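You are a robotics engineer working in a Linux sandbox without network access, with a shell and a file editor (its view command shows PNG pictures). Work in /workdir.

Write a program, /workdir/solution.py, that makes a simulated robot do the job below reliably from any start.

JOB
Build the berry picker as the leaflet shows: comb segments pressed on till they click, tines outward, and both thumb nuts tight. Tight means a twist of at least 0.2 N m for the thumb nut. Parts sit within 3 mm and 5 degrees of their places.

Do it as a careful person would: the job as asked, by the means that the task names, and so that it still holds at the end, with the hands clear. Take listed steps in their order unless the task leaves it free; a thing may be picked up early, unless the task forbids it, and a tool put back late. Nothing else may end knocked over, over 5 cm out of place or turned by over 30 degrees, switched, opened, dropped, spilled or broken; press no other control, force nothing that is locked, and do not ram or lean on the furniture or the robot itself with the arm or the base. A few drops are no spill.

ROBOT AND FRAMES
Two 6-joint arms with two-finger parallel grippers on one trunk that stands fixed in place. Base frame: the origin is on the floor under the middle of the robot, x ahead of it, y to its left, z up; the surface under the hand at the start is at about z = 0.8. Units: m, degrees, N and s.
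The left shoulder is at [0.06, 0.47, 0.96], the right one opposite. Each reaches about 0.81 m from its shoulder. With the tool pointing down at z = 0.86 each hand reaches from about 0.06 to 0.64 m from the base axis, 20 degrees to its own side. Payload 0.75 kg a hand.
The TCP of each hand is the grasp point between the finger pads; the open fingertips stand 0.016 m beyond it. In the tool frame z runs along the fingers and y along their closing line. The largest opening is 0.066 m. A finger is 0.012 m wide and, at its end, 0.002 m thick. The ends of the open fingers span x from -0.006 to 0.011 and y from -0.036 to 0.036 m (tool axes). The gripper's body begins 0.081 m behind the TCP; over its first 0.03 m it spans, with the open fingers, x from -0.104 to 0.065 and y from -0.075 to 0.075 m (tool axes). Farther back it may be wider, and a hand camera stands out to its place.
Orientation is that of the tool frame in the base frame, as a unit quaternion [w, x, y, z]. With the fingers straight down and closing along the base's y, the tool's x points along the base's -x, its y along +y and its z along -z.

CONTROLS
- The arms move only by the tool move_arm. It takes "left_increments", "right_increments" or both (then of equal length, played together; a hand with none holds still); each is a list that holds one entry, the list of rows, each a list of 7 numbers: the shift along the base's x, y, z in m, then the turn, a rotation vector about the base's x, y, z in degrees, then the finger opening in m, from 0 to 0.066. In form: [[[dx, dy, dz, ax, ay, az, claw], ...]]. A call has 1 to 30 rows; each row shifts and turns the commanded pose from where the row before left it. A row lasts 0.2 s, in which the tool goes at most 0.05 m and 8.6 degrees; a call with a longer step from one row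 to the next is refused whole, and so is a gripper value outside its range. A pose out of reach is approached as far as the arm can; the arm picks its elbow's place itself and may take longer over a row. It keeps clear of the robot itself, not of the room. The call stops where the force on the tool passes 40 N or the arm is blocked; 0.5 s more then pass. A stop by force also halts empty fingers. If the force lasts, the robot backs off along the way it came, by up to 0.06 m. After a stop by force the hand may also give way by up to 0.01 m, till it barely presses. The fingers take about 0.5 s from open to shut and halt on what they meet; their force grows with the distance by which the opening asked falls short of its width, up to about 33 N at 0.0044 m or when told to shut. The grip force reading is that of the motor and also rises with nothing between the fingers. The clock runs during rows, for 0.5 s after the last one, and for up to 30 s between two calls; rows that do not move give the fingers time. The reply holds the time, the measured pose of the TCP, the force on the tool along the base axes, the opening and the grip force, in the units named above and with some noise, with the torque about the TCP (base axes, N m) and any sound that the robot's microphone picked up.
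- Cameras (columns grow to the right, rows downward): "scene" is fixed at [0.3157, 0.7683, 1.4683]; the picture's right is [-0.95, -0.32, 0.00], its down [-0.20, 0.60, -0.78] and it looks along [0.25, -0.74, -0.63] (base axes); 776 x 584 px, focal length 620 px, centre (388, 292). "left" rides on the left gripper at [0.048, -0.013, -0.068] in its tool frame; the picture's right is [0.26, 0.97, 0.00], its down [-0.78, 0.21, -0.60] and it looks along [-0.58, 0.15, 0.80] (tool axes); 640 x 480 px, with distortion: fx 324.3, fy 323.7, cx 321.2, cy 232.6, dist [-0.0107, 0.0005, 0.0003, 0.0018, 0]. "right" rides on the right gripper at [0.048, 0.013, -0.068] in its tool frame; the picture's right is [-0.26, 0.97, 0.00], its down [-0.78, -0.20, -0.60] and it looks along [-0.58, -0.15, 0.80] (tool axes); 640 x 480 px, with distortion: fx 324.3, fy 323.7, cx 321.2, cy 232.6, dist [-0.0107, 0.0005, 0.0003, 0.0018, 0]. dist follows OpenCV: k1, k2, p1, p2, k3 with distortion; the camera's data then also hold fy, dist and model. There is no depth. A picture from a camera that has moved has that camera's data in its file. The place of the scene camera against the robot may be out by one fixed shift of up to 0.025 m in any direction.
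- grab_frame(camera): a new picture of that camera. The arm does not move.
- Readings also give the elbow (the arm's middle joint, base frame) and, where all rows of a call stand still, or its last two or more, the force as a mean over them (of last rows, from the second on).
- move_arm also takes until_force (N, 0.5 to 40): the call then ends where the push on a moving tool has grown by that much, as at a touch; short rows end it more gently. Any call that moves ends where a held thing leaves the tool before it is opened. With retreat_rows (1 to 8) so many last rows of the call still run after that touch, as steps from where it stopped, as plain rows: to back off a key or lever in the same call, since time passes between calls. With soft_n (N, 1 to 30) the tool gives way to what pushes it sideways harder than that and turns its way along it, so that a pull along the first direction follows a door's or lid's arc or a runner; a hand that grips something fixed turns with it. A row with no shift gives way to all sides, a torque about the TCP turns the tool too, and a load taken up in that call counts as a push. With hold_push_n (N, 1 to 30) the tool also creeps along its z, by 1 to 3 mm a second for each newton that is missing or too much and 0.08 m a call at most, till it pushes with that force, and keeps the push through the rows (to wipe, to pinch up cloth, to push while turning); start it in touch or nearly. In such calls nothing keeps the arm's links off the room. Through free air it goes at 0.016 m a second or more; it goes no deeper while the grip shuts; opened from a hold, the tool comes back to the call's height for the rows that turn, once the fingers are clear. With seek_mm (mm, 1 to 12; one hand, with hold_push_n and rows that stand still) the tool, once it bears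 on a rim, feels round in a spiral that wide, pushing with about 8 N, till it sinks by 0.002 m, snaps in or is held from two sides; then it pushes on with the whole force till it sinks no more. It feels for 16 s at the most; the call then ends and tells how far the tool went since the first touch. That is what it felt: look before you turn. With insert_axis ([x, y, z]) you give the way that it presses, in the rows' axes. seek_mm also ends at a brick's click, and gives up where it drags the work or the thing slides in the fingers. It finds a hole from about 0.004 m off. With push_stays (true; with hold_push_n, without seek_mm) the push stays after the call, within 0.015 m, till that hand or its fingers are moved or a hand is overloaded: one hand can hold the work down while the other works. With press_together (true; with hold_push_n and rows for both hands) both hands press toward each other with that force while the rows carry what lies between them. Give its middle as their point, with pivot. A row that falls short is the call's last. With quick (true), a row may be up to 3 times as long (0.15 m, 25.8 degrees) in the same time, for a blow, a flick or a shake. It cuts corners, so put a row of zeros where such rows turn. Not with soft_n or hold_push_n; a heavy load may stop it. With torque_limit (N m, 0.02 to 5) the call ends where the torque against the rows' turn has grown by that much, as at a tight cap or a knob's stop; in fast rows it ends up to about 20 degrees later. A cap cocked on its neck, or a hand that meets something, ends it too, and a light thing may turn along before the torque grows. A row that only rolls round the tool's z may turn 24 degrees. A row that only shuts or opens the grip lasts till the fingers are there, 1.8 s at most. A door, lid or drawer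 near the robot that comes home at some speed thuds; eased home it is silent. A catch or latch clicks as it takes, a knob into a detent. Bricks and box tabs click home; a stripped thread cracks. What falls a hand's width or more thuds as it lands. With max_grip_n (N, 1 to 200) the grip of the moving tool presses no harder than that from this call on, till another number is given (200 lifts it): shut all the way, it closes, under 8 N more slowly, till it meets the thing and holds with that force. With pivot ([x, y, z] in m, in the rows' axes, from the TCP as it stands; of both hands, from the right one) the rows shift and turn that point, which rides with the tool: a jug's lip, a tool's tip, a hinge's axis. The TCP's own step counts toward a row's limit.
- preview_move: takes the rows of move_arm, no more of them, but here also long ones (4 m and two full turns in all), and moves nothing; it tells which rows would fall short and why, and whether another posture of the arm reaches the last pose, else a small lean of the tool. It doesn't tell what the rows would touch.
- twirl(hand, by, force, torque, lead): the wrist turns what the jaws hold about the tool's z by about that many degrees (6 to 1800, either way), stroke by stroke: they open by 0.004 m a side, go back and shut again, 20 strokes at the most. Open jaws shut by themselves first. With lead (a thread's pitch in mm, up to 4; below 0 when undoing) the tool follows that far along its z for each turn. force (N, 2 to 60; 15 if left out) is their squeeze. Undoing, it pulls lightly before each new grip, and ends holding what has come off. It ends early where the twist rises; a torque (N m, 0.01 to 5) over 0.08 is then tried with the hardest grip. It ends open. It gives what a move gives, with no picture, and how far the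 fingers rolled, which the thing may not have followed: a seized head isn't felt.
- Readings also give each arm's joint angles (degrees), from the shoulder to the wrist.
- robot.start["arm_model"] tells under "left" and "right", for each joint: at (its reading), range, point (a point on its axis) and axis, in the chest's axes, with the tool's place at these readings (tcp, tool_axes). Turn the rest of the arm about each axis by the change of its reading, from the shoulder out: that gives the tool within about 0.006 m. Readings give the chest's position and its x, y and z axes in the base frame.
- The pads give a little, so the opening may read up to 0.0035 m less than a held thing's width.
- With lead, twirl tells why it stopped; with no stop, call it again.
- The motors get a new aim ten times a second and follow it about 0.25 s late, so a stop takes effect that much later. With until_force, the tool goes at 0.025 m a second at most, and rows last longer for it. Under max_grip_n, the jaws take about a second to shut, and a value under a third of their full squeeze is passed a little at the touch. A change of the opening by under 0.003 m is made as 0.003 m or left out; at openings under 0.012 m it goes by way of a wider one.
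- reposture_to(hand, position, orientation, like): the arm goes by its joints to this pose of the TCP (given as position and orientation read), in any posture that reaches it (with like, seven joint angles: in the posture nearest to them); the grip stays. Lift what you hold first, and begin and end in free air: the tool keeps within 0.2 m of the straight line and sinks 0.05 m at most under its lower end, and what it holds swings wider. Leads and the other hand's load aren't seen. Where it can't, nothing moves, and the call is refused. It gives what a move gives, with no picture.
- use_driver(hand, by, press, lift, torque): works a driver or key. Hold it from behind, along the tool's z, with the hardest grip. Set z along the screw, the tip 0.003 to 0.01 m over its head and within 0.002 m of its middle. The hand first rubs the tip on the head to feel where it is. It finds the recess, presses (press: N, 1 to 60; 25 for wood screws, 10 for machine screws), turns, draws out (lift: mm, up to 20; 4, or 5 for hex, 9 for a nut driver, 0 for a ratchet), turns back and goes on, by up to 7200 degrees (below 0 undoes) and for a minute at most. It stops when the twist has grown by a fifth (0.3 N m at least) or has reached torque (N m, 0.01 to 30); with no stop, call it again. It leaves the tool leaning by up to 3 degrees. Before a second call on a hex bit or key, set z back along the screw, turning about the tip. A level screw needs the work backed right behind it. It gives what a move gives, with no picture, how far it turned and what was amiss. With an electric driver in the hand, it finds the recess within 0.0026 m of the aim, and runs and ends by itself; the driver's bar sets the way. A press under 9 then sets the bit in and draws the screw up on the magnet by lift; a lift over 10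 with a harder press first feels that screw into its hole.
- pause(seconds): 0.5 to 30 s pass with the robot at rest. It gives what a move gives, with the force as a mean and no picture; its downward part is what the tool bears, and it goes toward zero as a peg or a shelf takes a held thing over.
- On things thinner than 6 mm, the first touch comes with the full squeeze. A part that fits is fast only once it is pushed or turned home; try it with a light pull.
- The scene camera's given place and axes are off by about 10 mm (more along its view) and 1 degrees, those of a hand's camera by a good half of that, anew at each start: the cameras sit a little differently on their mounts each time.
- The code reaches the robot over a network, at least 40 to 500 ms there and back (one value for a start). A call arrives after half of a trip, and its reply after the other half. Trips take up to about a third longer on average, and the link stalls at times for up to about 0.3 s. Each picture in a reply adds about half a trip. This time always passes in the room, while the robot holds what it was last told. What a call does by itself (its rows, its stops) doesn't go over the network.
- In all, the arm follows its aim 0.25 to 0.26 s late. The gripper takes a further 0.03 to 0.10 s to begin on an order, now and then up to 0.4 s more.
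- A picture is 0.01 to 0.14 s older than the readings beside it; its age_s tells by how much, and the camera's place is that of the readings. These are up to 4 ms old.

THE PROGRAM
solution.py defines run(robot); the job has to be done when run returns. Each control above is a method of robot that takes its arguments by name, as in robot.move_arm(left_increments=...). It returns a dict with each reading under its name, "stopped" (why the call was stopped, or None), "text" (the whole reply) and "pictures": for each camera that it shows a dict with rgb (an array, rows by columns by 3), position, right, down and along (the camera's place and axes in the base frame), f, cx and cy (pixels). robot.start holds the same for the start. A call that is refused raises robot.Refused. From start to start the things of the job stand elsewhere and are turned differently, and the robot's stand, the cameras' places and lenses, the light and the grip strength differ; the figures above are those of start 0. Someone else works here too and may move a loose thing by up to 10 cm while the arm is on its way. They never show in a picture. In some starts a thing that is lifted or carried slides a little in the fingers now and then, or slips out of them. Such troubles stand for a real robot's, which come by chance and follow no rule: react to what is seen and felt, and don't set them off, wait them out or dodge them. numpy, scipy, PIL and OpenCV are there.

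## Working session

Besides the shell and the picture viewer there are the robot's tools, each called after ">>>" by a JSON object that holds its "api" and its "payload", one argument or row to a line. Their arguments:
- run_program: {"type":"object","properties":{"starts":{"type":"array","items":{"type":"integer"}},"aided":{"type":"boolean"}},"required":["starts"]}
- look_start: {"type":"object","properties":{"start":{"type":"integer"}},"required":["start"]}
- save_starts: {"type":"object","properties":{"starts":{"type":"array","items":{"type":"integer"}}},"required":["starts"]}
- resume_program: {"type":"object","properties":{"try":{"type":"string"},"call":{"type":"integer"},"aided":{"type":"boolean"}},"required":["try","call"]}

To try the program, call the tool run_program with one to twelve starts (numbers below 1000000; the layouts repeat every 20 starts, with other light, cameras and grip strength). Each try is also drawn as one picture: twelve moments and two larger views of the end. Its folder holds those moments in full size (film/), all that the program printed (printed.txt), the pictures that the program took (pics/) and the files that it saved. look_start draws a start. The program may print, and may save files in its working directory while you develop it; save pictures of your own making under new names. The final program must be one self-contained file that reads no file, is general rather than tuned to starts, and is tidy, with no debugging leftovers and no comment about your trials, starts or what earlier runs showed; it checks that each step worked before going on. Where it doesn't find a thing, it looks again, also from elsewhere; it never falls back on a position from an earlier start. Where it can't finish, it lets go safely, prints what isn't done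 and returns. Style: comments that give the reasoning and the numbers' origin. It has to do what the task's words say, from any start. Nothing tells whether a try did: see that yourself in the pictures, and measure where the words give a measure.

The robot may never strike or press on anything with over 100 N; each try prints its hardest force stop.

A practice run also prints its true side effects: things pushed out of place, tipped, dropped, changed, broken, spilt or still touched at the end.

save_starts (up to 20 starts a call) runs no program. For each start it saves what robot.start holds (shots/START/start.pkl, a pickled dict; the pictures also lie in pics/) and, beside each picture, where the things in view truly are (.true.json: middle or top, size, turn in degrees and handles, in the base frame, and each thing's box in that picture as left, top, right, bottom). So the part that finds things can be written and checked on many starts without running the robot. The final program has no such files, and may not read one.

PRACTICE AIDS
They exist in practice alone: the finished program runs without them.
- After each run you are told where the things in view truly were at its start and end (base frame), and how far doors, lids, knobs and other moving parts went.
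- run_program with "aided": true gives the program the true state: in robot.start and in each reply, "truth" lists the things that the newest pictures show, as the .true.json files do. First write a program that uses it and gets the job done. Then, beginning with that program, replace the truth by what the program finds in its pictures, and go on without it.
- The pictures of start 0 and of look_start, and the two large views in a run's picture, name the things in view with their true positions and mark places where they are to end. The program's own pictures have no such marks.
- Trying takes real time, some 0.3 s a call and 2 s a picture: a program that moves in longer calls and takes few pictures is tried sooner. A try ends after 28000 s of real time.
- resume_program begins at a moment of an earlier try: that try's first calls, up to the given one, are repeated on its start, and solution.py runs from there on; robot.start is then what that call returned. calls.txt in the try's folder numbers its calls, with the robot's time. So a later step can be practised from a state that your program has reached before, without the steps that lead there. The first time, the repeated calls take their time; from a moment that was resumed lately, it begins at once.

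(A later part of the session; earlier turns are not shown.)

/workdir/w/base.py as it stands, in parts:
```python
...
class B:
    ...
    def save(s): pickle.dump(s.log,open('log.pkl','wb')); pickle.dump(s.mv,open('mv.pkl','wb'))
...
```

```bash
cd /workdir && cat src/c_zparts.py; ls runs/041_start2018 runs/041_start2018/film 2>/dev/null | head -40; cat runs/041_start2018/printed.txt
```

```text
# ---------------------------------------------------------------------------
# The parts, in mm, measured from many views of them. Each has its origin in the
# middle of its underside and the floor's axes: x from the comb to the back, z up.
# ---------------------------------------------------------------------------
PLATE = 9.0          # thickness of the floor and of the handle plate
WALL = 62.0          # height of the sides and the back
ROD_X, ROD_Y, ROD_TOP = 11.5, 61.5, 94.0
COMB_X, COMB_PITCH = -54.0, 18.0
BACK_X, NOTCH_X = 59.0, -30.0


def make_floor():
    s = Shape()
    s.box((-65, 65), (-68, 68), (0, PLATE), WOOD)
    for i, x in itertools.product(range(6), (COMB_X - 5.5, COMB_X + 5.5)):
        stud = (x, (i - 2.5) * COMB_PITCH)
        s.bar(stud, 2, PLATE, PLATE + 10, 2.35, METAL, pitch=4, cone=1.5)
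        s.ring(np.r_[stud, PLATE + 10], Z, 1.4, METAL, 4)
    for (x, y), side in itertools.product([(COMB_X, ROD_Y), (50, ROD_Y), (BACK_X, 35)], (-1, 1)):
        s.bar((x, side * y), 2, PLATE, PLATE + 14, 3.0, METAL, cone=1.2)
        s.ring(np.r_[x, side * y, PLATE + 13], Z, 2.9, METAL, 6)
    for side in (-1, 1):
        s.bar((ROD_X, side * ROD_Y), 2, PLATE, ROD_TOP, 2.75, METAL, cone=2)
        s.ring(np.r_[ROD_X, side * ROD_Y, ROD_TOP], Z, 1.9, METAL, 6)
    return s.done()


def make_comb():
    s = Shape()
    s.box((-11, 11), (-8.5, 8.5), (0, 18), BLACK, pitch=1.5)
    for y in (-4.5, 4.5):
        s.bar((y, 4.0), 0, -87, -11, 1.5, TINE, pitch=4)
    for x in (-5.5, 5.5):
        s.ring(np.r_[x, 0, 0], -Z, 2.6, HOLE, 8)
    return s.done()


def make_bar():
    s = Shape()
    s.prism([(-68, 0), (-55, 0), (-55, 19), (55, 19), (55, 0), (68, 0), (68, 28), (-68, 28)],
            0, -9.8, 9.8, METAL,
            [[(-68, 0), (-55, 0), (-55, 28), (-68, 28)], [(55, 0), (68, 0), (68, 28), (55, 28)],
             [(-68, 19), (68, 19), (68, 28), (-68, 28)]])
    for side in (-1, 1):
        s.ring(np.r_[0, side * ROD_Y, 28], Z, 3.5, HOLE)
        s.ring(np.r_[0, side * ROD_Y, 0], -Z, 3.5, HOLE)
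    return s.done()


def make_side():
    s = Shape()
    s.prism([(0, -42), (28.3, -42), (28.3, -65), (41.5, -65), (WALL, -42), (WALL, -35), (53, -35),
             (53, -25), (WALL, -25), (WALL, 65), (0, 65)], 1, -6.5, 6.5, RED,
            [[(0, -42), (53, -42), (53, 65), (0, 65)],
             [(28.3, -65), (41.5, -65), (WALL, -42), (WALL, -35), (28.3, -35)],
             [(28.3, -25), (WALL, -25), (WALL, 65), (28.3, 65)]])
    for x in (ROD_X, 50):
        s.ring(np.r_[x, 0, WALL], Z, 3.4, HOLE)
        s.ring(np.r_[x, 0, 0], -Z, 3.4, HOLE)
    return s.done()


def make_back():
    s = Shape()
    s.box((-6, 6), (-54, 54), (0, WALL), RED)
    for y in (-35, 35):
        s.ring(np.r_[0, y, WALL], Z, 3.4, HOLE)
    return s.done()


def make_gate():
    s = Shape()
    s.box((-2, 2), (-52, 52), (0, 48), YELLOW)
    s.bar((48, 0), 1, -67, 67, 3.9, YELLOW)
    for side in (-1, 1):
        s.ring(np.r_[0, side * 67, 48], Y * side, 3.9, YELLOW)
    return s.done()


def make_flap():
    """All that stands out of the gate in the shade under the handle plate: its two upright edges."""
    s = Shape()
    for side in (-1, 1):
        s.edge((-2, side * 52, 11), (-2, side * 52, 38), -X, Y * side, YELLOW, pitch=1)
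    s.solid([(-2, -52), (2, -52), (2, 52), (-2, 52)], 2, 0, 48)
    return s.done()


def make_lid():
    """The handle plate."""
    s = Shape()
    s.box((-53.5, 53.5), (-68, 68), (0, PLATE), WOOD)
    for side in (-1, 1):
        s.box(sorted((side * 41.5, side * 50.5)), (-8.5, 8.5), (PLATE, 51), WOOD)
        s.ring(np.r_[0, side * ROD_Y, PLATE], Z, 3.4, HOLE)
        for x in np.arange(-38, 39, 4.0):    # the grip is a barrel, 22 mm across in its middle
            s.edge((x - 1, 0, 41.5), (x + 1, 0, 41.5), X, X, RED, count=1,
                   radius=side * (11.1 - 2.0 * (x / 41.5) ** 2))
    angles = np.arange(8) * np.pi / 4
    s.solid(np.c_[np.cos(angles), np.sin(angles)] * 9.5 + (0, 41.5), 0, -41.5, 41.5)
    return s.done()


def make_nut():
    s = Shape()
    s.bar((0, 0), 2, 4, 15, 13, YELLOW, pitch=2)
    s.ring(np.r_[0, 0, 16], Z, 12.55, YELLOW, 36)
    s.ring(np.r_[0, 0, 4], -Z, 13, YELLOW, 36)
    s.ring(np.r_[0, 0, 16], Z, 3.05, HOLE, 16)
    s.solid([(-5, -5), (5, -5), (5, 5), (-5, 5)], 2, 0, 4)      # the hub on which it stands
    return s.done()


def make_rack():
    """The half of a rack that holds one thin part."""
    s = Shape()
    s.box((-45, 45), (-22, 22), (0, 18), WOOD, pitch=4)
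    return s.done()


def make_space():
    """The room that the picker takes up. Its tines stand out over the board, 11 mm above it."""
    s = Shape()
    s.box((-143, -65), (-52, 52), (-15, 25), TINE, pitch=8)
    s.box((-61, 61), (-64, 64), (0, 100), WOOD, pitch=8)
    return s.done()


def make_board():
    """The work board, with its origin on top."""
    s = Shape()
    s.box((-210, 210), (-380, 380), (-15, 0), BOARD, pitch=12)
    return s.done()


def make_surroundings():
    """What stands round the board and is tall: a grow bag off its left end, the leaflet behind."""
    s = Shape()
    angles = np.arange(20) * np.pi / 10
    for radius, low, high in ((158, -15, 75), (172, 75, 235)):
        s.prism(np.c_[np.cos(angles), np.sin(angles)] * radius + (-16, 581), 2, low, high, BLACK, pitch=25)
    s.box((235, 400), (-500, 500), (-15, 400), BLACK, pitch=100)
    return s.done()


SHAPES = dict(board=make_board(), surroundings=make_surroundings(),
              floor=make_floor(), comb=make_comb(), bar=make_bar(), side=make_side(),
              back=make_back(), gate=make_gate(), lid=make_lid(), nut=make_nut(),
              flap=make_flap(), rack=make_rack(), space=make_space())


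NAMES = dict(comb='comb segment', bar='clamp bar', side='side', back='back', gate='gate', lid='handle plate',
             nut='thumb nut')
# Where the parts belong on the floor, in the leaflet's order.
SEATS = dict(comb=[(COMB_X, (2.5 - i) * COMB_PITCH, PLATE) for i in range(6)],
             bar=[(COMB_X, 0, PLATE)],
             side=[(0, ROD_Y, PLATE), (0, -ROD_Y, PLATE)],
             back=[(BACK_X, 0, PLATE)],
             gate=[(NOTCH_X, 0, PLATE + 53 + 3.9 - 48)],
             lid=[(ROD_X, 0, PLATE + WALL)],
             nut=[(ROD_X, ROD_Y, 2 * PLATE + WALL), (ROD_X, -ROD_Y, 2 * PLATE + WALL)])
# The way in, from where a part clears its neighbours: x and z from its seat, and a turn about z.
# The back and the gate have little play between the sides, so they go in askew and are squared in there.
WAYS_IN = dict(comb=[(0, 27, 0)], bar=[(0, 32, 0)], side=[(0, 102, 0)], lid=[(0, 40, 0)], nut=[(0, 31, 0)],
               back=[(-22, 74, 28), (-22, 42, 28), (-22, 38, 0), (0, 34, 0)],
               gate=[(0, 73, 26), (0, 34, 26), (0, 29, 0)])
# Where it has to be threaded on or in: the height above its seat, and the points of it that must hit.
ENTRIES = dict(comb=[(10, [(-11, 0, 0), (11, 0, 0)])],
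               bar=[(15, [(0, -ROD_Y, 0), (0, ROD_Y, 0)])],
               side=[(85, [(ROD_X, 0, 0)]), (14, [(50, 0, 0)])],
               back=[(14, [(0, -35, 0), (0, 35, 0)])],
               gate=[(7, [(0, -ROD_Y, 48), (0, ROD_Y, 48)])],
               lid=[(23, [(0, -ROD_Y, 0), (0, ROD_Y, 0)])],
               nut=[(14, [(0, 0, 0)])])
# How many turns about its z leave a part looking the same.
SYMMETRY = dict(board=2, floor=1, comb=1, side=1, bar=2, back=2, gate=2, lid=2, nut=24)
# The thin parts come standing in the slots of racks: a slot's pose in the part's frame.
SLOTS = dict(side=flat(10 * MM, 0, -6 * MM), back=flat(0, 0, -6 * MM, np.pi / 2), gate=flat(0, 0, -6 * MM, np.pi / 2))
# How a part may lie after a fall, as turns in degrees from upright: first the ways from which one
# quarter turn of a hand rights it, then those that take two.
FALLEN = dict(comb=([90 * X, -90 * X, 90 * Y], [180 * X]), bar=([90 * X], [90 * Y, 180 * X]),
              side=([90 * Y], [90 * X, -90 * X, 180 * X]), back=([90 * X], [90 * Y]),
              gate=([], [90 * Y]), nut=([90 * X], [180 * X]))
# A fallen gate is not righted, but laid into its notches as it is, and swings down by itself.
LAID_FLAT = pose(Z * 48 * MM, rot(-90 * DEG * Y)) @ pose(-Z * 48 * MM)


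class Rest:
    """One way for a part to lie: its pose T over a spot on the board, and its shape so turned."""

    def __init__(self, kind, turn, quarters):
        self.T, self.quarters, self.shape = pose(turn=rot(turn * DEG)), quarters, Shape()
        self.T[:2, 3] = -self.T[:2, 2] * SHAPES[kind].middle[2]
        self.T[2, 3] = -apply(self.T, SHAPES[kind].hull)[:, 2].min() if quarters else 0
        self.shape.add(SHAPES[kind], self.T)
        self.shape.done()


@functools.lru_cache(None)
def rests_of(kind):
    """Upright comes first."""
    return [Rest(kind, turn, quarters)
            for quarters, turns in enumerate(([0 * X], *FALLEN.get(kind, ()))) for turn in turns]


@functools.lru_cache(None)
def twins(kind):
    return np.array([pose(turn=rot(Z * 2 * np.pi * i / SYMMETRY[kind])) for i in range(SYMMETRY[kind])])


def rest_of(part):
    """Which of these ways a part lies."""
    return max(rests_of(part.kind), key=lambda rest: ((part.T @ twins(part.kind))[:, 2, :3] @ rest.T[2, :3]).max())
runs/041_start2018:
calls.txt
film
film.png
pics
printed.txt
solution.py

runs/041_start2018/film:
00_0s.png
01_31s.png
02_67s.png
03_130s.png
04_164s.png
05_226s.png
06_270s.png
07_340s.png
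08_420s.png
09_553s.png
10_701s.png
11_839s.png
In its place: comb segment
Trying again: the comb segment is not where it was
In its place: comb segment
In its place: comb segment
In its place: comb segment
In its place: comb segment
Trying again: no fingertip gets there
Trying again: no fingertip gets there
Trying again: no fingertip gets there
Trying again: no fingertip gets there
Trying again: no fingertip gets there
Trying again: no fingertip gets there
Trying again: no fingertip gets there
Trying again: no fingertip gets there
Trying again: no fingertip gets there
Giving up: a step has gone wrong 9 times
Not done: 1 x comb segment not built in; 1 x clamp bar not built in; 2 x side not built in; 1 x back not built in; 1 x gate not built in; 1 x handle plate not built in; 2 x thumb nut not built in
```

View /workdir/runs/041_start2018/film.png

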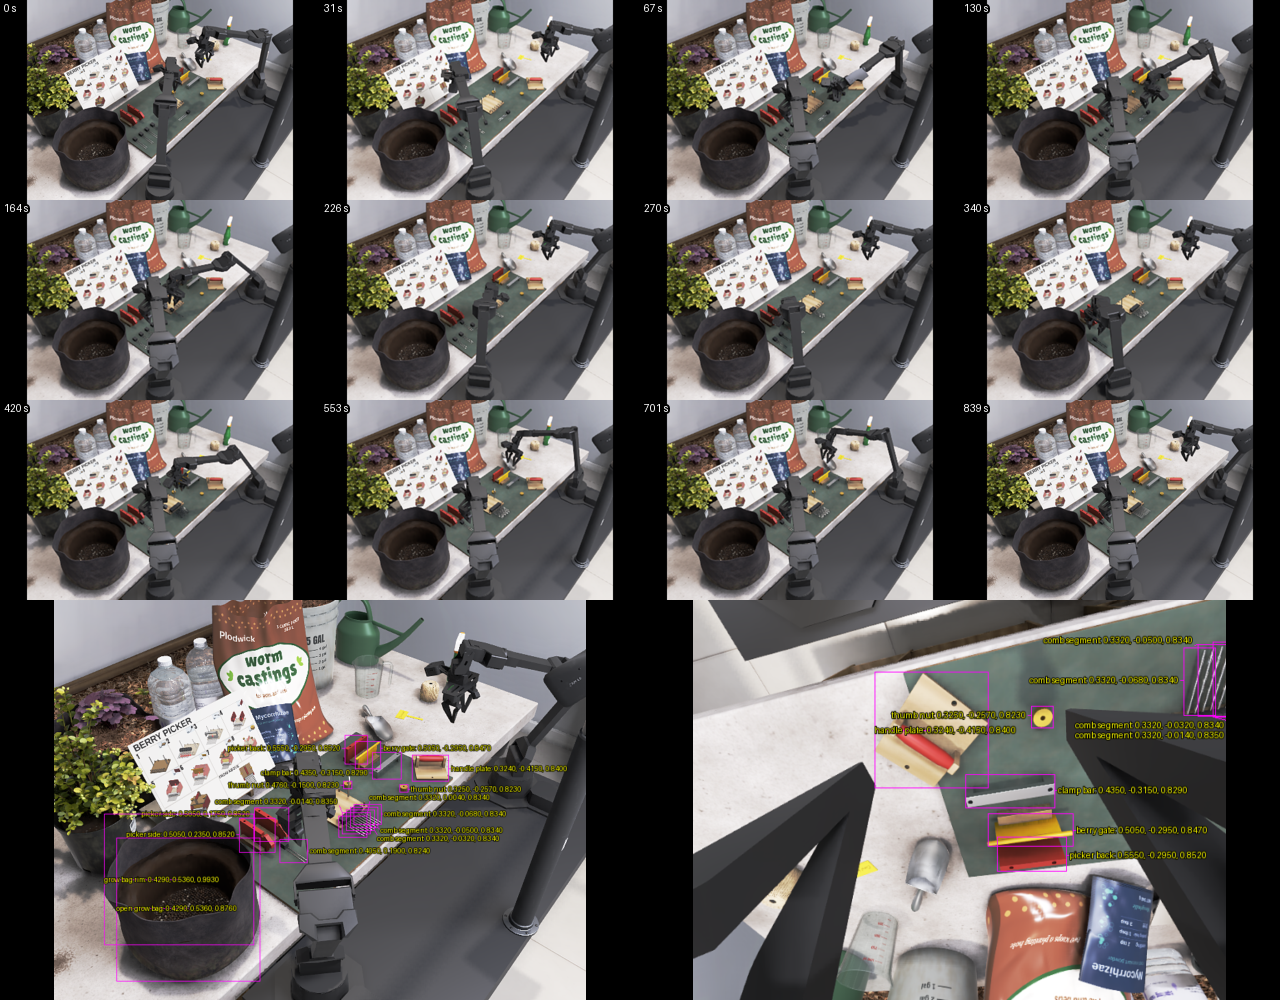

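```bash
cd /workdir && cat src/g_bench.py
```

```text
# ---------------------------------------------------------------------------
# What is where: keeping track of the parts in the hands' pictures.
# ---------------------------------------------------------------------------
# Shares of edge points met. A part in its place gives 0.45 to 0.8, in deep shade down to 0.3;
# a wrong place gives 0.2, seldom more.
GOOD_FIT, FAIR_FIT = 0.45, 0.28
SEARCH_FIT = 0.37       # the best of many wrong places scores higher than a single one
STOCK = dict({kind: len(seats) for kind, seats in SEATS.items()}, board=1)
# Where each hand looks straight down, on its own side of the floor: together they see all of the board twice.
SURVEY = np.array([(0.1, 0.18, 0), (-0.1, 0.12, 0), (-0.08, 0.32, 0), (0.08, 0.3, 0)])
EVERYWHERE = (0, 0), (0.3, 0.52)    # middle and half size of the board, with a margin


class Bench:
    def __init__(self, robot):
        self.robot = robot
        self.arms = [Arm(robot, 'left'), Arm(robot, 'right')]
        self.floor, self.board = Part('floor', np.eye(4)), None
        self.parts = [self.floor]
        self.floor_seen = self.floor.T
        self.chance = np.random.default_rng(0)
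        for arm in self.arms:   # till the floor is found, the work frame is where both hands reach well
            arm.base = pose((-0.45, 0, -0.81))

    def besides(self, *parts):
        return [p for p in self.parts if p not in parts and all(p is not arm.load for arm in self.arms)]

    def built(self):
        return [p for p in self.parts if p.seat is not None]

    def loose(self, *kinds):
        return [p for p in self.besides() if p.kind in (kinds or SEATS) and p.seat is None]

    def free_seats(self, kind):
        return [pose(np.array(seat) * MM) for seat in SEATS[kind][sum(p.kind == kind for p in self.built()):]]

    def lacking(self, kind):
        return STOCK[kind] - sum(p.kind == kind for p in self.parts)

    def assembly(self):
        """The floor with all that is built on it, as one shape."""
        shape = Shape()
        shape.add(self.floor.shape, np.eye(4))
        for part in self.built():
            shape.add(part.shape, part.seat)
        return shape.done()

    def move_floor(self, T):
        self.floor.T = flat(*T[:2, 3], 0, yaw_of(T))
        for part in self.built():
            part.T = self.floor.T @ part.seat

    def in_the_way(self, arm, picture, shape, T, leave_out):
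        """The things that may hide some of a shape at T (camera's axes), as fit wants them."""
        back = inv(arm.tool_at(picture.q) @ arm.lens())
        things = [(p.shape, back @ p.T) for p in self.besides(*leave_out) if p.kind not in ('board', 'surroundings')]
        if arm.load and arm.load not in leave_out:
            things.append((arm.load.shape, inv(arm.lens()) @ arm.hold))
        middle = apply(T, shape.middle)

        def may_hide(other, U):
            at = apply(U, other.middle)
            share = np.clip(at @ middle / (middle @ middle), 0, 1)
            return np.linalg.norm(at - share * middle) < other.span + share * shape.span
        return [thing for thing in things if may_hide(*thing)]

    def sight(self, arm, picture, shape, T, doubt, leave_out):
        """Fits a shape that is expected at T. Adds to the fit its pose in the work frame: as this
        arm sees it from here (seen), and with the camera's share of the difference taken off (true)."""
        guess, both = arm.expect(picture.q, T), doubt + arm.doubt_of(picture.q, T)
        found = fit(picture, shape, guess, both, self.in_the_way(arm, picture, shape, guess, leave_out))
        step = between(guess, found.T)
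        found.seen, found.true = nudge(T, step), nudge(T, doubt @ np.linalg.solve(both, step))
        return found

    def sight_floor(self, arm, picture):
        """Follows the floor, which lies loose, with what is built on it. Returns its pose as this
        arm sees it from here; if it is all but hidden, as it was last seen."""
        shape, built, fits = self.assembly(), self.built(), []
        for shift in (1.5, 6):
            doubt = spread((shift, shift, 0.01), (0.01, 0.01, shift / 2))
            fits.append(self.sight(arm, picture, shape, self.floor.T, doubt, [self.floor, *built]))
            note('floor', fits[-1], between(self.floor.T, fits[-1].seen))
            if fits[-1].score > GOOD_FIT:
                break
        found = fits[-1] if fits[-1].score > fits[0].score + 0.08 else fits[0]
        # A wide search that comes back to the same place vouches for a poor score.
        agreed = np.linalg.norm(fits[0].T[:3, 3] - fits[-1].T[:3, 3]) < 1 * MM
        if found.score > FAIR_FIT - 0.05 * agreed and found.firm >= 40:
            self.floor_seen = found.seen
            self.move_floor(found.true)
        elif found.firm >= 100:
            raise Missing(self.floor)
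        return self.floor_seen

    def sight_loose(self, arm, picture, part, doubt):
        """Follows a part that lies about, give or take doubt in mm and degrees.
        Returns its pose as this arm sees it."""
        found = self.sight(arm, picture, part.shape, part.T, lying_doubt(part.T, doubt, doubt), [part])
        note(part.kind, found, between(part.T, found.seen))
        if found.score < FAIR_FIT:
            raise Missing(part)
        part.T = found.true
        return found.seen

    def sight_load(self, arm, picture):
        """Checks how the part sits between the fingers; tells whether it has been seen there.

        One camera tells little along its line of sight, so the hold found at the picking stands
        until the part has plainly slid down the pads or turned on them."""
        pads = pose(TIP - Z * 6 * MM)
        roll = 3.0 if arm.load.kind in ('gate', 'lid') else 0.3      # these two are held by round bars
        # The small parts are too light to turn on the pads by themselves.
        handicap = 0.03 if arm.load.kind in ('comb', 'nut') and not arm.pressed else 0.001

        def fit_at(hold, shift, turn):
            A = adjoint(inv(hold) @ pads)
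            doubt = A @ spread((shift, 0.15, shift), (roll, turn, 0.3)) @ A.T
            return fit(picture, arm.load.shape, inv(arm.lens()) @ hold, doubt, tries=2)

        kept, down = fit_at(arm.taken, 0.3, 0.4), -arm.tool[2, :3] * (1, 0, 1)
        others = [fit_at(shifted(arm.taken, down * way * MM), 1.2, 0.5) for way in range(-6, 22, 3)]
        others += [fit_at(pads @ pose(turn=rot(Y * angle * DEG)) @ inv(pads) @ arm.taken, 1.0, 2.5)
                   for angle in range(-45, 46, 5) if angle and handicap * abs(angle) < 0.4]
        for other in others:
            other.score *= min(other.count / max(kept.count, 1), 1)
            other.score -= handicap * abs(rotvec(arm.lens() @ other.T @ inv(arm.taken))[1]) / DEG
        slid = max(others, key=lambda other: other.score)
        note('held ' + arm.load.kind, kept, between(inv(arm.lens()) @ arm.taken, kept.T))
        if slid.score > max(kept.score + 0.1, 0.4):
            note('     SLID', slid, between(inv(arm.lens()) @ arm.taken, slid.T))
            arm.hold = arm.taken = arm.lens() @ slid.T
        elif kept.score > FAIR_FIT:
            arm.hold = arm.lens() @ kept.T
        return max(kept.score, slid.score) > FAIR_FIT

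    def go(self, arm, q):
        """Takes an arm to joint angles q round all that is known to stand about."""
        for other in self.arms:
            if other is not arm and np.abs(other.q - other.park).max() > 5 * DEG:
                self.travel(other, other.park)
        self.travel(arm, q)

    def travel(self, arm, q):
        arm.bias = np.zeros(6)
        way = plan_way(arm, q, self.besides())
        if way is None:
            raise Trouble('no free way for the %s arm' % arm.name)
        if not arm.follow(way, rest=2):
            raise Trouble('the %s arm was stopped on its way' % arm.name)

    def look(self, arm, target, offset, up=0.35):
        """A picture of a point from an offset to it, or from as near there as the arm reaches."""
        inward = unit((apply(arm.footing(), arm.shoulder) - target) * (1, 1, 0))
        for shift in (*np.arange(0, 0.21, 0.02), -0.05, -0.1):
            q = viewpoint(arm, target, target + offset + inward * shift, self.besides(), up)
            if q is not None:
                self.go(arm, q)
                return arm.photo()
        return None

    def look_aslant(self, arm, distance, heading, elevation, target=Z * 0.02):
        """heading counts in degrees from the arm's shoulder toward the robot's middle."""
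        inward = unit((apply(arm.footing(), arm.shoulder) - target) * (1, 1, 0))
        level = rot(Z * -arm.sign * heading * DEG) @ inward
        return self.look(arm, target, distance * (level * np.cos(elevation * DEG) + Z * np.sin(elevation * DEG)))

    def learn_fingers(self, arm, picture):
        """The fingers in a picture tell where the camera sits on the hand."""
        picture.free[:] = True
        guess, doubt = arm.expect(None, np.eye(4)), arm.doubt_of(None, np.eye(4))
        found = fit(picture, make_blades(picture.gap), guess, doubt)
        found = fit(picture, make_blades(picture.gap), found.T, doubt / 10 + ARM_NOISE)
        note('blades', found, between(guess, found.T))
        if found.score > 0.4:
            arm.learn(None, np.eye(4), found)
        arm.mask_fingers(picture)
        picture.camera = arm.tool_at(picture.q) @ arm.lens()

    def learn_floor(self, arm, picture):
        guess, doubt = arm.expect(picture.q, self.floor.T), arm.doubt_of(picture.q, self.floor.T)
        found = fit(picture, self.floor.shape, guess, doubt)
        note('learn floor', found, between(arm.expect(picture.q, self.floor.T), found.T))
        if found.score < GOOD_FIT or found.count < 150:
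            return False
        arm.learn(picture.q, self.floor.T, found)
        return True

    def find_floor(self, arm, picture):
        """Searches a picture for the floor, and ties the arm's work frame to it."""
        self.learn_fingers(arm, picture)
        fits = []
        for _, T in Overhead([picture], (0, 0), (0.35, 0.5)).search(self.floor.shape, 0, 4):
            for quarter in range(4):     # its outline is all but square; the pegs tell its front
                guess = inv(picture.camera) @ T @ flat(0, 0, 0, quarter * np.pi / 2)
                sight = unit(inv(guess)[:3, 3])
                doubt = spread(3, 3)
                doubt[:3, :3] += np.outer(sight, sight) * (15 * MM) ** 2
                found = fit(picture, self.floor.shape, guess, doubt)
                fits.append(fit(picture, self.floor.shape, found.T, doubt / 4))
        found = max(fits, key=lambda f: f.score * min(f.count, 300))
        say('   floor search', np.array([f.score for f in fits]), found.count)
        if found.score < GOOD_FIT or found.count < 150:
            return False
        T = picture.camera @ found.T
        arm.base = inv(flat(*T[:3, 3], yaw_of(T))) @ arm.base
        arm.learn(picture.q, np.eye(4), found)
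        return True

    def calibrate(self, arm):
        """Learns an arm's errors from views of the floor all round. Returns the pictures."""
        unlearnt = arm.base, arm.errors, arm.doubt
        for heading, aside in ((20, 0), (-30, 0), (50, 0), (0, 0.2), (0, -0.2), (10, 0)):
            (arm.base, arm.errors, arm.doubt), arm.sightings = unlearnt, []
            pictures, agreed = [self.look_aslant(arm, 0.32, heading, 58, Y * aside)], 0
            if not pictures[0] or not self.find_floor(arm, pictures[0]):
                continue
            for i, view in enumerate(((-10, 38), (-60, 42), (40, 38), (85, 45))):
                arm.grip = OPEN if i % 2 else 0.04
                picture = self.look_aslant(arm, 0.25, *view)
                if picture:
                    self.learn_fingers(arm, picture)
                    agreed += self.learn_floor(arm, picture)
                    pictures.append(picture)
                if i == 1 and not agreed:
                    break
            if agreed >= 2:
                return pictures
        raise Trouble('the floor of the picker is nowhere to be seen')

    def arm_for(self, target):
        """The nearer of the empty hands, opened so that it sees as much as it can."""
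        arm = min((arm for arm in self.arms if not arm.load),
                  key=lambda arm: np.linalg.norm(apply(arm.footing(), arm.shoulder) - target))
        arm.grip = OPEN
        return arm

    def look_down(self, target, arm=None):
        """A picture from above. No two are taken from quite the same place, so that a second
        look has other shadows and glare."""
        offset = Z * 0.34 + self.chance.uniform(-0.02, 0.02, 3)
        return self.look(arm or self.arm_for(target), target * (1, 1, 0), offset, up=0.1)

    def confirm(self, pictures, shape, T, leave_out=(), doubt=3.0):
        """Fits a guess in the three pictures that show it best. Returns its score and its pose."""
        def worth(picture):
            guess = inv(picture.camera) @ T
            others = self.in_the_way(picture.arm, picture, shape, guess, leave_out)
            count = len(visible_edges(picture, shape, guess, others)[0])
            return count * picture.camera[2, 3] / (guess[:3, 3] ** 2).sum()
        worths = np.array([worth(picture) for picture in pictures])
        views = [pictures[i] for i in np.argsort(-worths)[:3] if worths[i] > 0.4 * worths.max()]
        scores = []
        for picture, shift in [(p, doubt) for p in views[:1]] + [(p, 0.7) for p in views[::-1]]:
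            turn = shift * MM / max(shape.span, 0.06) / DEG
            found = self.sight(picture.arm, picture, shape, T, lying_doubt(T, shift, turn), leave_out)
            scores.append(found.score)
            T = found.true if found.score > FAIR_FIT else T
        return np.mean(scores[1:] or [0]), T

    def claim_edges(self, picture):
        """Marks the known parts' edges, so that a search does not take them for another part's."""
        for part in [self.floor, *self.built(), *self.loose()]:
            T = inv(picture.camera) @ part.T
            others = self.in_the_way(picture.arm, picture, part.shape, T, [part])
            for pixel, normal in zip(*visible_edges(picture, part.shape, T, others)[2:4]):
                ends = np.rint(pixel + np.outer((-3, 3), normal[::-1] * (1, -1))).astype(int).tolist()
                cv2.line(picture.claimed, *ends, 1, 3)

    def is_free(self, shape, T):
        return not any(overlap(shape, T, p.shape, p.T) for p in self.besides() if p.kind not in ('board', 'rack'))

    def guesses(self, overhead, kind, rest, height):
        """Where a thing may lie in a given way at about a given height, the likeliest first."""
        for likely, T in overhead.search(rest.shape, height, 40, 1 if rest.quarters else SYMMETRY[kind]):
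            T[2, 3] = 0
            if kind == 'board' or not self.board:
                poses = [T]
            elif kind in SLOTS and not rest.quarters and overhead.may_be_slot(T @ SLOTS[kind]):
                poses = [shifted(T, -Z * SLOTS[kind][2, 3])]
            else:
                poses = [T, resting(rest.shape, T, [self.board]), resting(rest.shape, T, self.besides())]
            for i, U in enumerate(poses):
                is_new = not any(np.allclose(U, other, atol=1 * MM) for other in poses[:i])
                if is_new and abs(U[2, 3] - height) < 10 * MM and self.is_free(rest.shape, U):
                    yield likely, U

    def finds_of(self, overhead, kind, fallen):
        """Places where a kind of thing seems to be, as (merit, kind, pose). It stands in a rack, on
        the board or on the table; if it may have fallen, it lies any way up, also on other things."""
        heights = [4] if kind in SLOTS else [0] if kind == 'board' else [0, -12]
        if fallen and kind != 'board':
            heights = [0, -12, 12] + [80] * (kind == 'nut')
        finds = []
        for rest, height in itertools.product(rests_of(kind)[:None if fallen else 1], heights):
            guesses = self.guesses(overhead, kind, rest, height * MM)
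            for likely, guess in itertools.islice(guesses, self.lacking(kind) + 4):
                score, T = self.confirm(overhead.pictures, SHAPES[kind], guess @ rest.T)
                if FAIR_FIT < score < GOOD_FIT:
                    again = self.confirm(overhead.pictures, SHAPES[kind], T, doubt=6.0)
                    score, T = again if again[0] > score + 0.05 else (score, T)
                if score > SEARCH_FIT and overhead.has_its_colour(kind, T):
                    oddness = 0.04 * bool(rest.quarters) + 0.08 * (guess[2, 3] > 7 * MM)
                    finds.append((score + likely / 2 - oddness, kind, T))
                    say('         cand', kind, '%.2f %.2f' % (score, likely), (T[:3, 3] / MM).round(), round(tilt_of(T) / DEG))
        return finds

    def discover(self, pictures, middle, half, fallen=True, hints=()):
        """Searches pictures for the things that are not accounted for; hints are (kind, pose) of
        places to try as well. A side and a back look much alike, so all kinds compete for each place."""
        overhead = Overhead(pictures, middle, half)
        for picture in pictures:
            self.claim_edges(picture)
        for kinds in (['board'], SEATS):
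            finds = [(*find, False) for kind in filter(self.lacking, kinds)
                     for find in self.finds_of(overhead, kind, fallen)]
            for kind, guess in (hint for hint in hints if hint[0] in kinds):
                score, T = self.confirm(pictures, SHAPES[kind], guess, doubt=1.0)
                finds += [(score + 0.25, kind, T, True)] * bool(score > SEARCH_FIT and overhead.has_its_colour(kind, T))
            for _, kind, T, hinted in sorted(finds, key=lambda find: -find[0]):
                if self.lacking(kind) and (hinted or self.is_free(SHAPES[kind], T)):
                    say('found', kind, '%.2f' % _, (T[:3, 3] / MM).round(), round(yaw_of(T) / DEG), round(tilt_of(T) / DEG))
                    self.take_in(Part(kind, T))
                else: say('      no', kind, '%.2f' % _, (T[:3, 3] / MM).round(), round(yaw_of(T) / DEG), round(tilt_of(T) / DEG))

    def take_in(self, part):
        self.parts.append(part)
        if part.kind == 'board':
            self.board, part.T = part, flat(*part.T[:2, 3], 0, wrap(2 * yaw_of(part.T)) / 2)
            self.parts.append(Part('surroundings', part.T))
        elif part.kind in SLOTS and 3 * MM < part.T[2, 3] < 7.5 * MM and tilt_of(part.T) < 10 * DEG:
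            rack = Part('rack', part.T @ SLOTS[part.kind])
            self.parts = [p for p in self.parts
                          if p.kind != 'rack' or np.linalg.norm(p.T[:3, 3] - rack.T[:3, 3]) > 0.03] + [rack]

    def get_ready(self):
        """Finds the floor, learns both arms' errors by it, and takes stock."""
        pictures = []
        for arm in self.arms:
            arm.anchor(arm.park)
        for arm in self.arms:
            arm.base = self.arms[0].footing()
            pictures += self.calibrate(arm)
            arm.grip = OPEN
            for target in SURVEY * (1, -arm.sign, 1):
                picture = self.look_down(target, arm)
                if picture:
                    self.learn_floor(arm, picture)
                    pictures.append(picture)
        for picture in pictures:
            picture.camera = picture.arm.tool_at(picture.q) @ picture.arm.lens()
        self.discover(pictures, *EVERYWHERE, fallen=False)
        for _ in range(2):
            if any(map(self.lacking, STOCK)):
                self.survey()
        if not self.board:
            raise Trouble('the board is nowhere to be seen')

    def search(self, pictures, middle, half, hints=()):
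        """Like discover, but each find has to stand up to two looks from nearby and aslant,
        which also tell best which way up it lies."""
        known, examined = list(self.parts), []
        for rounds_left in (2, 1, 0):
            self.parts = list(known)
            self.discover(pictures, middle, half, hints=hints)
            places = [apply(p.T, p.shape.middle) for p in self.loose() if p not in known]
            places = [at for at in places if all(np.linalg.norm(at - other) > 0.04 for other in examined)]
            if not (places and rounds_left):
                return
            examined += places
            pictures = pictures + [picture for at in places for picture in self.look_closely(at)]

    def look_closely(self, at):
        return list(filter(None, [self.look_aslant(self.arm_for(at), 0.19, heading, 52, at) for heading in (-50, 50)]))

    def look_over(self, targets):
        pictures = list(filter(None, map(self.look_down, targets)))
        if not pictures:
            raise Trouble('no hand can look there')
        return pictures

    def look_around(self, T):
        return self.look_over([T[:3, 3] + rot(Z * angle * DEG) @ X * 0.05 for angle in (60, 180, 300)])

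    def survey(self):
        """Looks all over the board, checks the loose parts' places, and searches for what lacks."""
        pictures = self.look_over([target * (1, side, 1) + self.chance.uniform(-0.04, 0.04, 3)
                                   for side in (1, -1) for target in SURVEY])
        for part in self.loose():
            score, part.T = self.confirm(pictures, part.shape, part.T, [part])
            if score < FAIR_FIT:
                self.parts.remove(part)
        self.search(pictures, *EVERYWHERE)

    def find_floor_again(self):
        pictures, shape = self.look_around(self.floor.T), self.assembly()
        guesses = [T for _, T in Overhead(pictures, self.floor.T[:2, 3], (0.26, 0.26)).search(shape, 0, 6)]
        finds = [self.confirm(pictures, shape, T, [self.floor, *self.built()]) for T in [self.floor.T, *guesses]]
        score, T = max(finds, key=lambda find: find[0])
        say('floor again', score, between(self.floor.T, T) / SC)
        if score < FAIR_FIT:
            raise Missing(self.floor)
        self.move_floor(T)
        self.floor.lost, self.floor_seen = False, self.floor.T

    def find_again(self, part):
        """Searches for a part round the place where it was, and then everywhere. It may also be
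        there still, or have dropped into its seat."""
        self.parts.remove(part)
        hints = [(part.kind, T) for T in [part.T] + [self.floor.T @ seat for seat in self.free_seats(part.kind)[:1]]]
        self.search(self.look_around(part.T), part.T[:2, 3], (0.22, 0.22), hints)
        if self.lacking(part.kind):
            self.survey()
```

```bash
cd /workdir && python -c "
from PIL import Image
import glob
fs=sorted(glob.glob('runs/041_start2018/film/*.png'))
ims=[Image.open(fs[i]) for i in (0,3,9,11)]
print(ims[0].size)
W=Image.new('RGB',(1400,1120))
for k,im in enumerate(ims):
    W.paste(im.crop((250,270,450,430)).resize((700,560),Image.LANCZOS),((k%2)*700,(k//2)*560))
W.save('w/a.png')
"; cat w/eng.py
```

```text
(640, 400)
import glob,os,pickle
for f in sorted(glob.glob('/workdir/src/[a-x]_*.py')): exec(compile(open(f).read(),f,'exec'))
np.set_printoptions(precision=2,suppress=True,linewidth=200)
def draw(pic,items,scale=2,crop=None,img=None):
    im=cv2.resize(pic.rgb[:,:,::-1].astype(np.uint8),None,fx=scale,fy=scale,interpolation=cv2.INTER_CUBIC)
    allp=[]
    for k,(sh,T) in enumerate(items):
        keep,pts,px,n,rim=visible_edges(pic,sh,T,[x for j,x in enumerate(items) if j!=k])
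        allp.append(px)
        for p,nn,r in zip(px,n,rim):
            q=(p+0.5)*scale-0.5;t=nn[::-1]*(1,-1)*2
            cv2.line(im,tuple(((q-t)*16).astype(int)),tuple(((q+t)*16).astype(int)),(255,255,0) if r else (255,0,255),1,cv2.LINE_AA,4)
    if crop is not None:
        allp=np.vstack(allp[:1]); c=(allp.min(0)+allp.max(0))/2*scale if len(allp) else np.array([320,240])*scale
        x=int(np.clip(c[0]-crop[0]/2,0,im.shape[1]-crop[0]));y=int(np.clip(c[1]-crop[1]/2,0,im.shape[0]-crop[1]))
        im=im[y:y+crop[1],x:x+crop[0]]
    return im
def mont(a,n=3,name='/workdir/w/a.png'):
    a=list(a)
    while len(a)%n: a.append(a[0]*0)
    cv2.imwrite(name,np.vstack([np.hstack(a[i:i+n]) for i in range(0,len(a),n)]))
exec(compile(open('/workdir/w/dev.py').read(),'/workdir/w/dev.py','exec')); plain_photo=_photo
```

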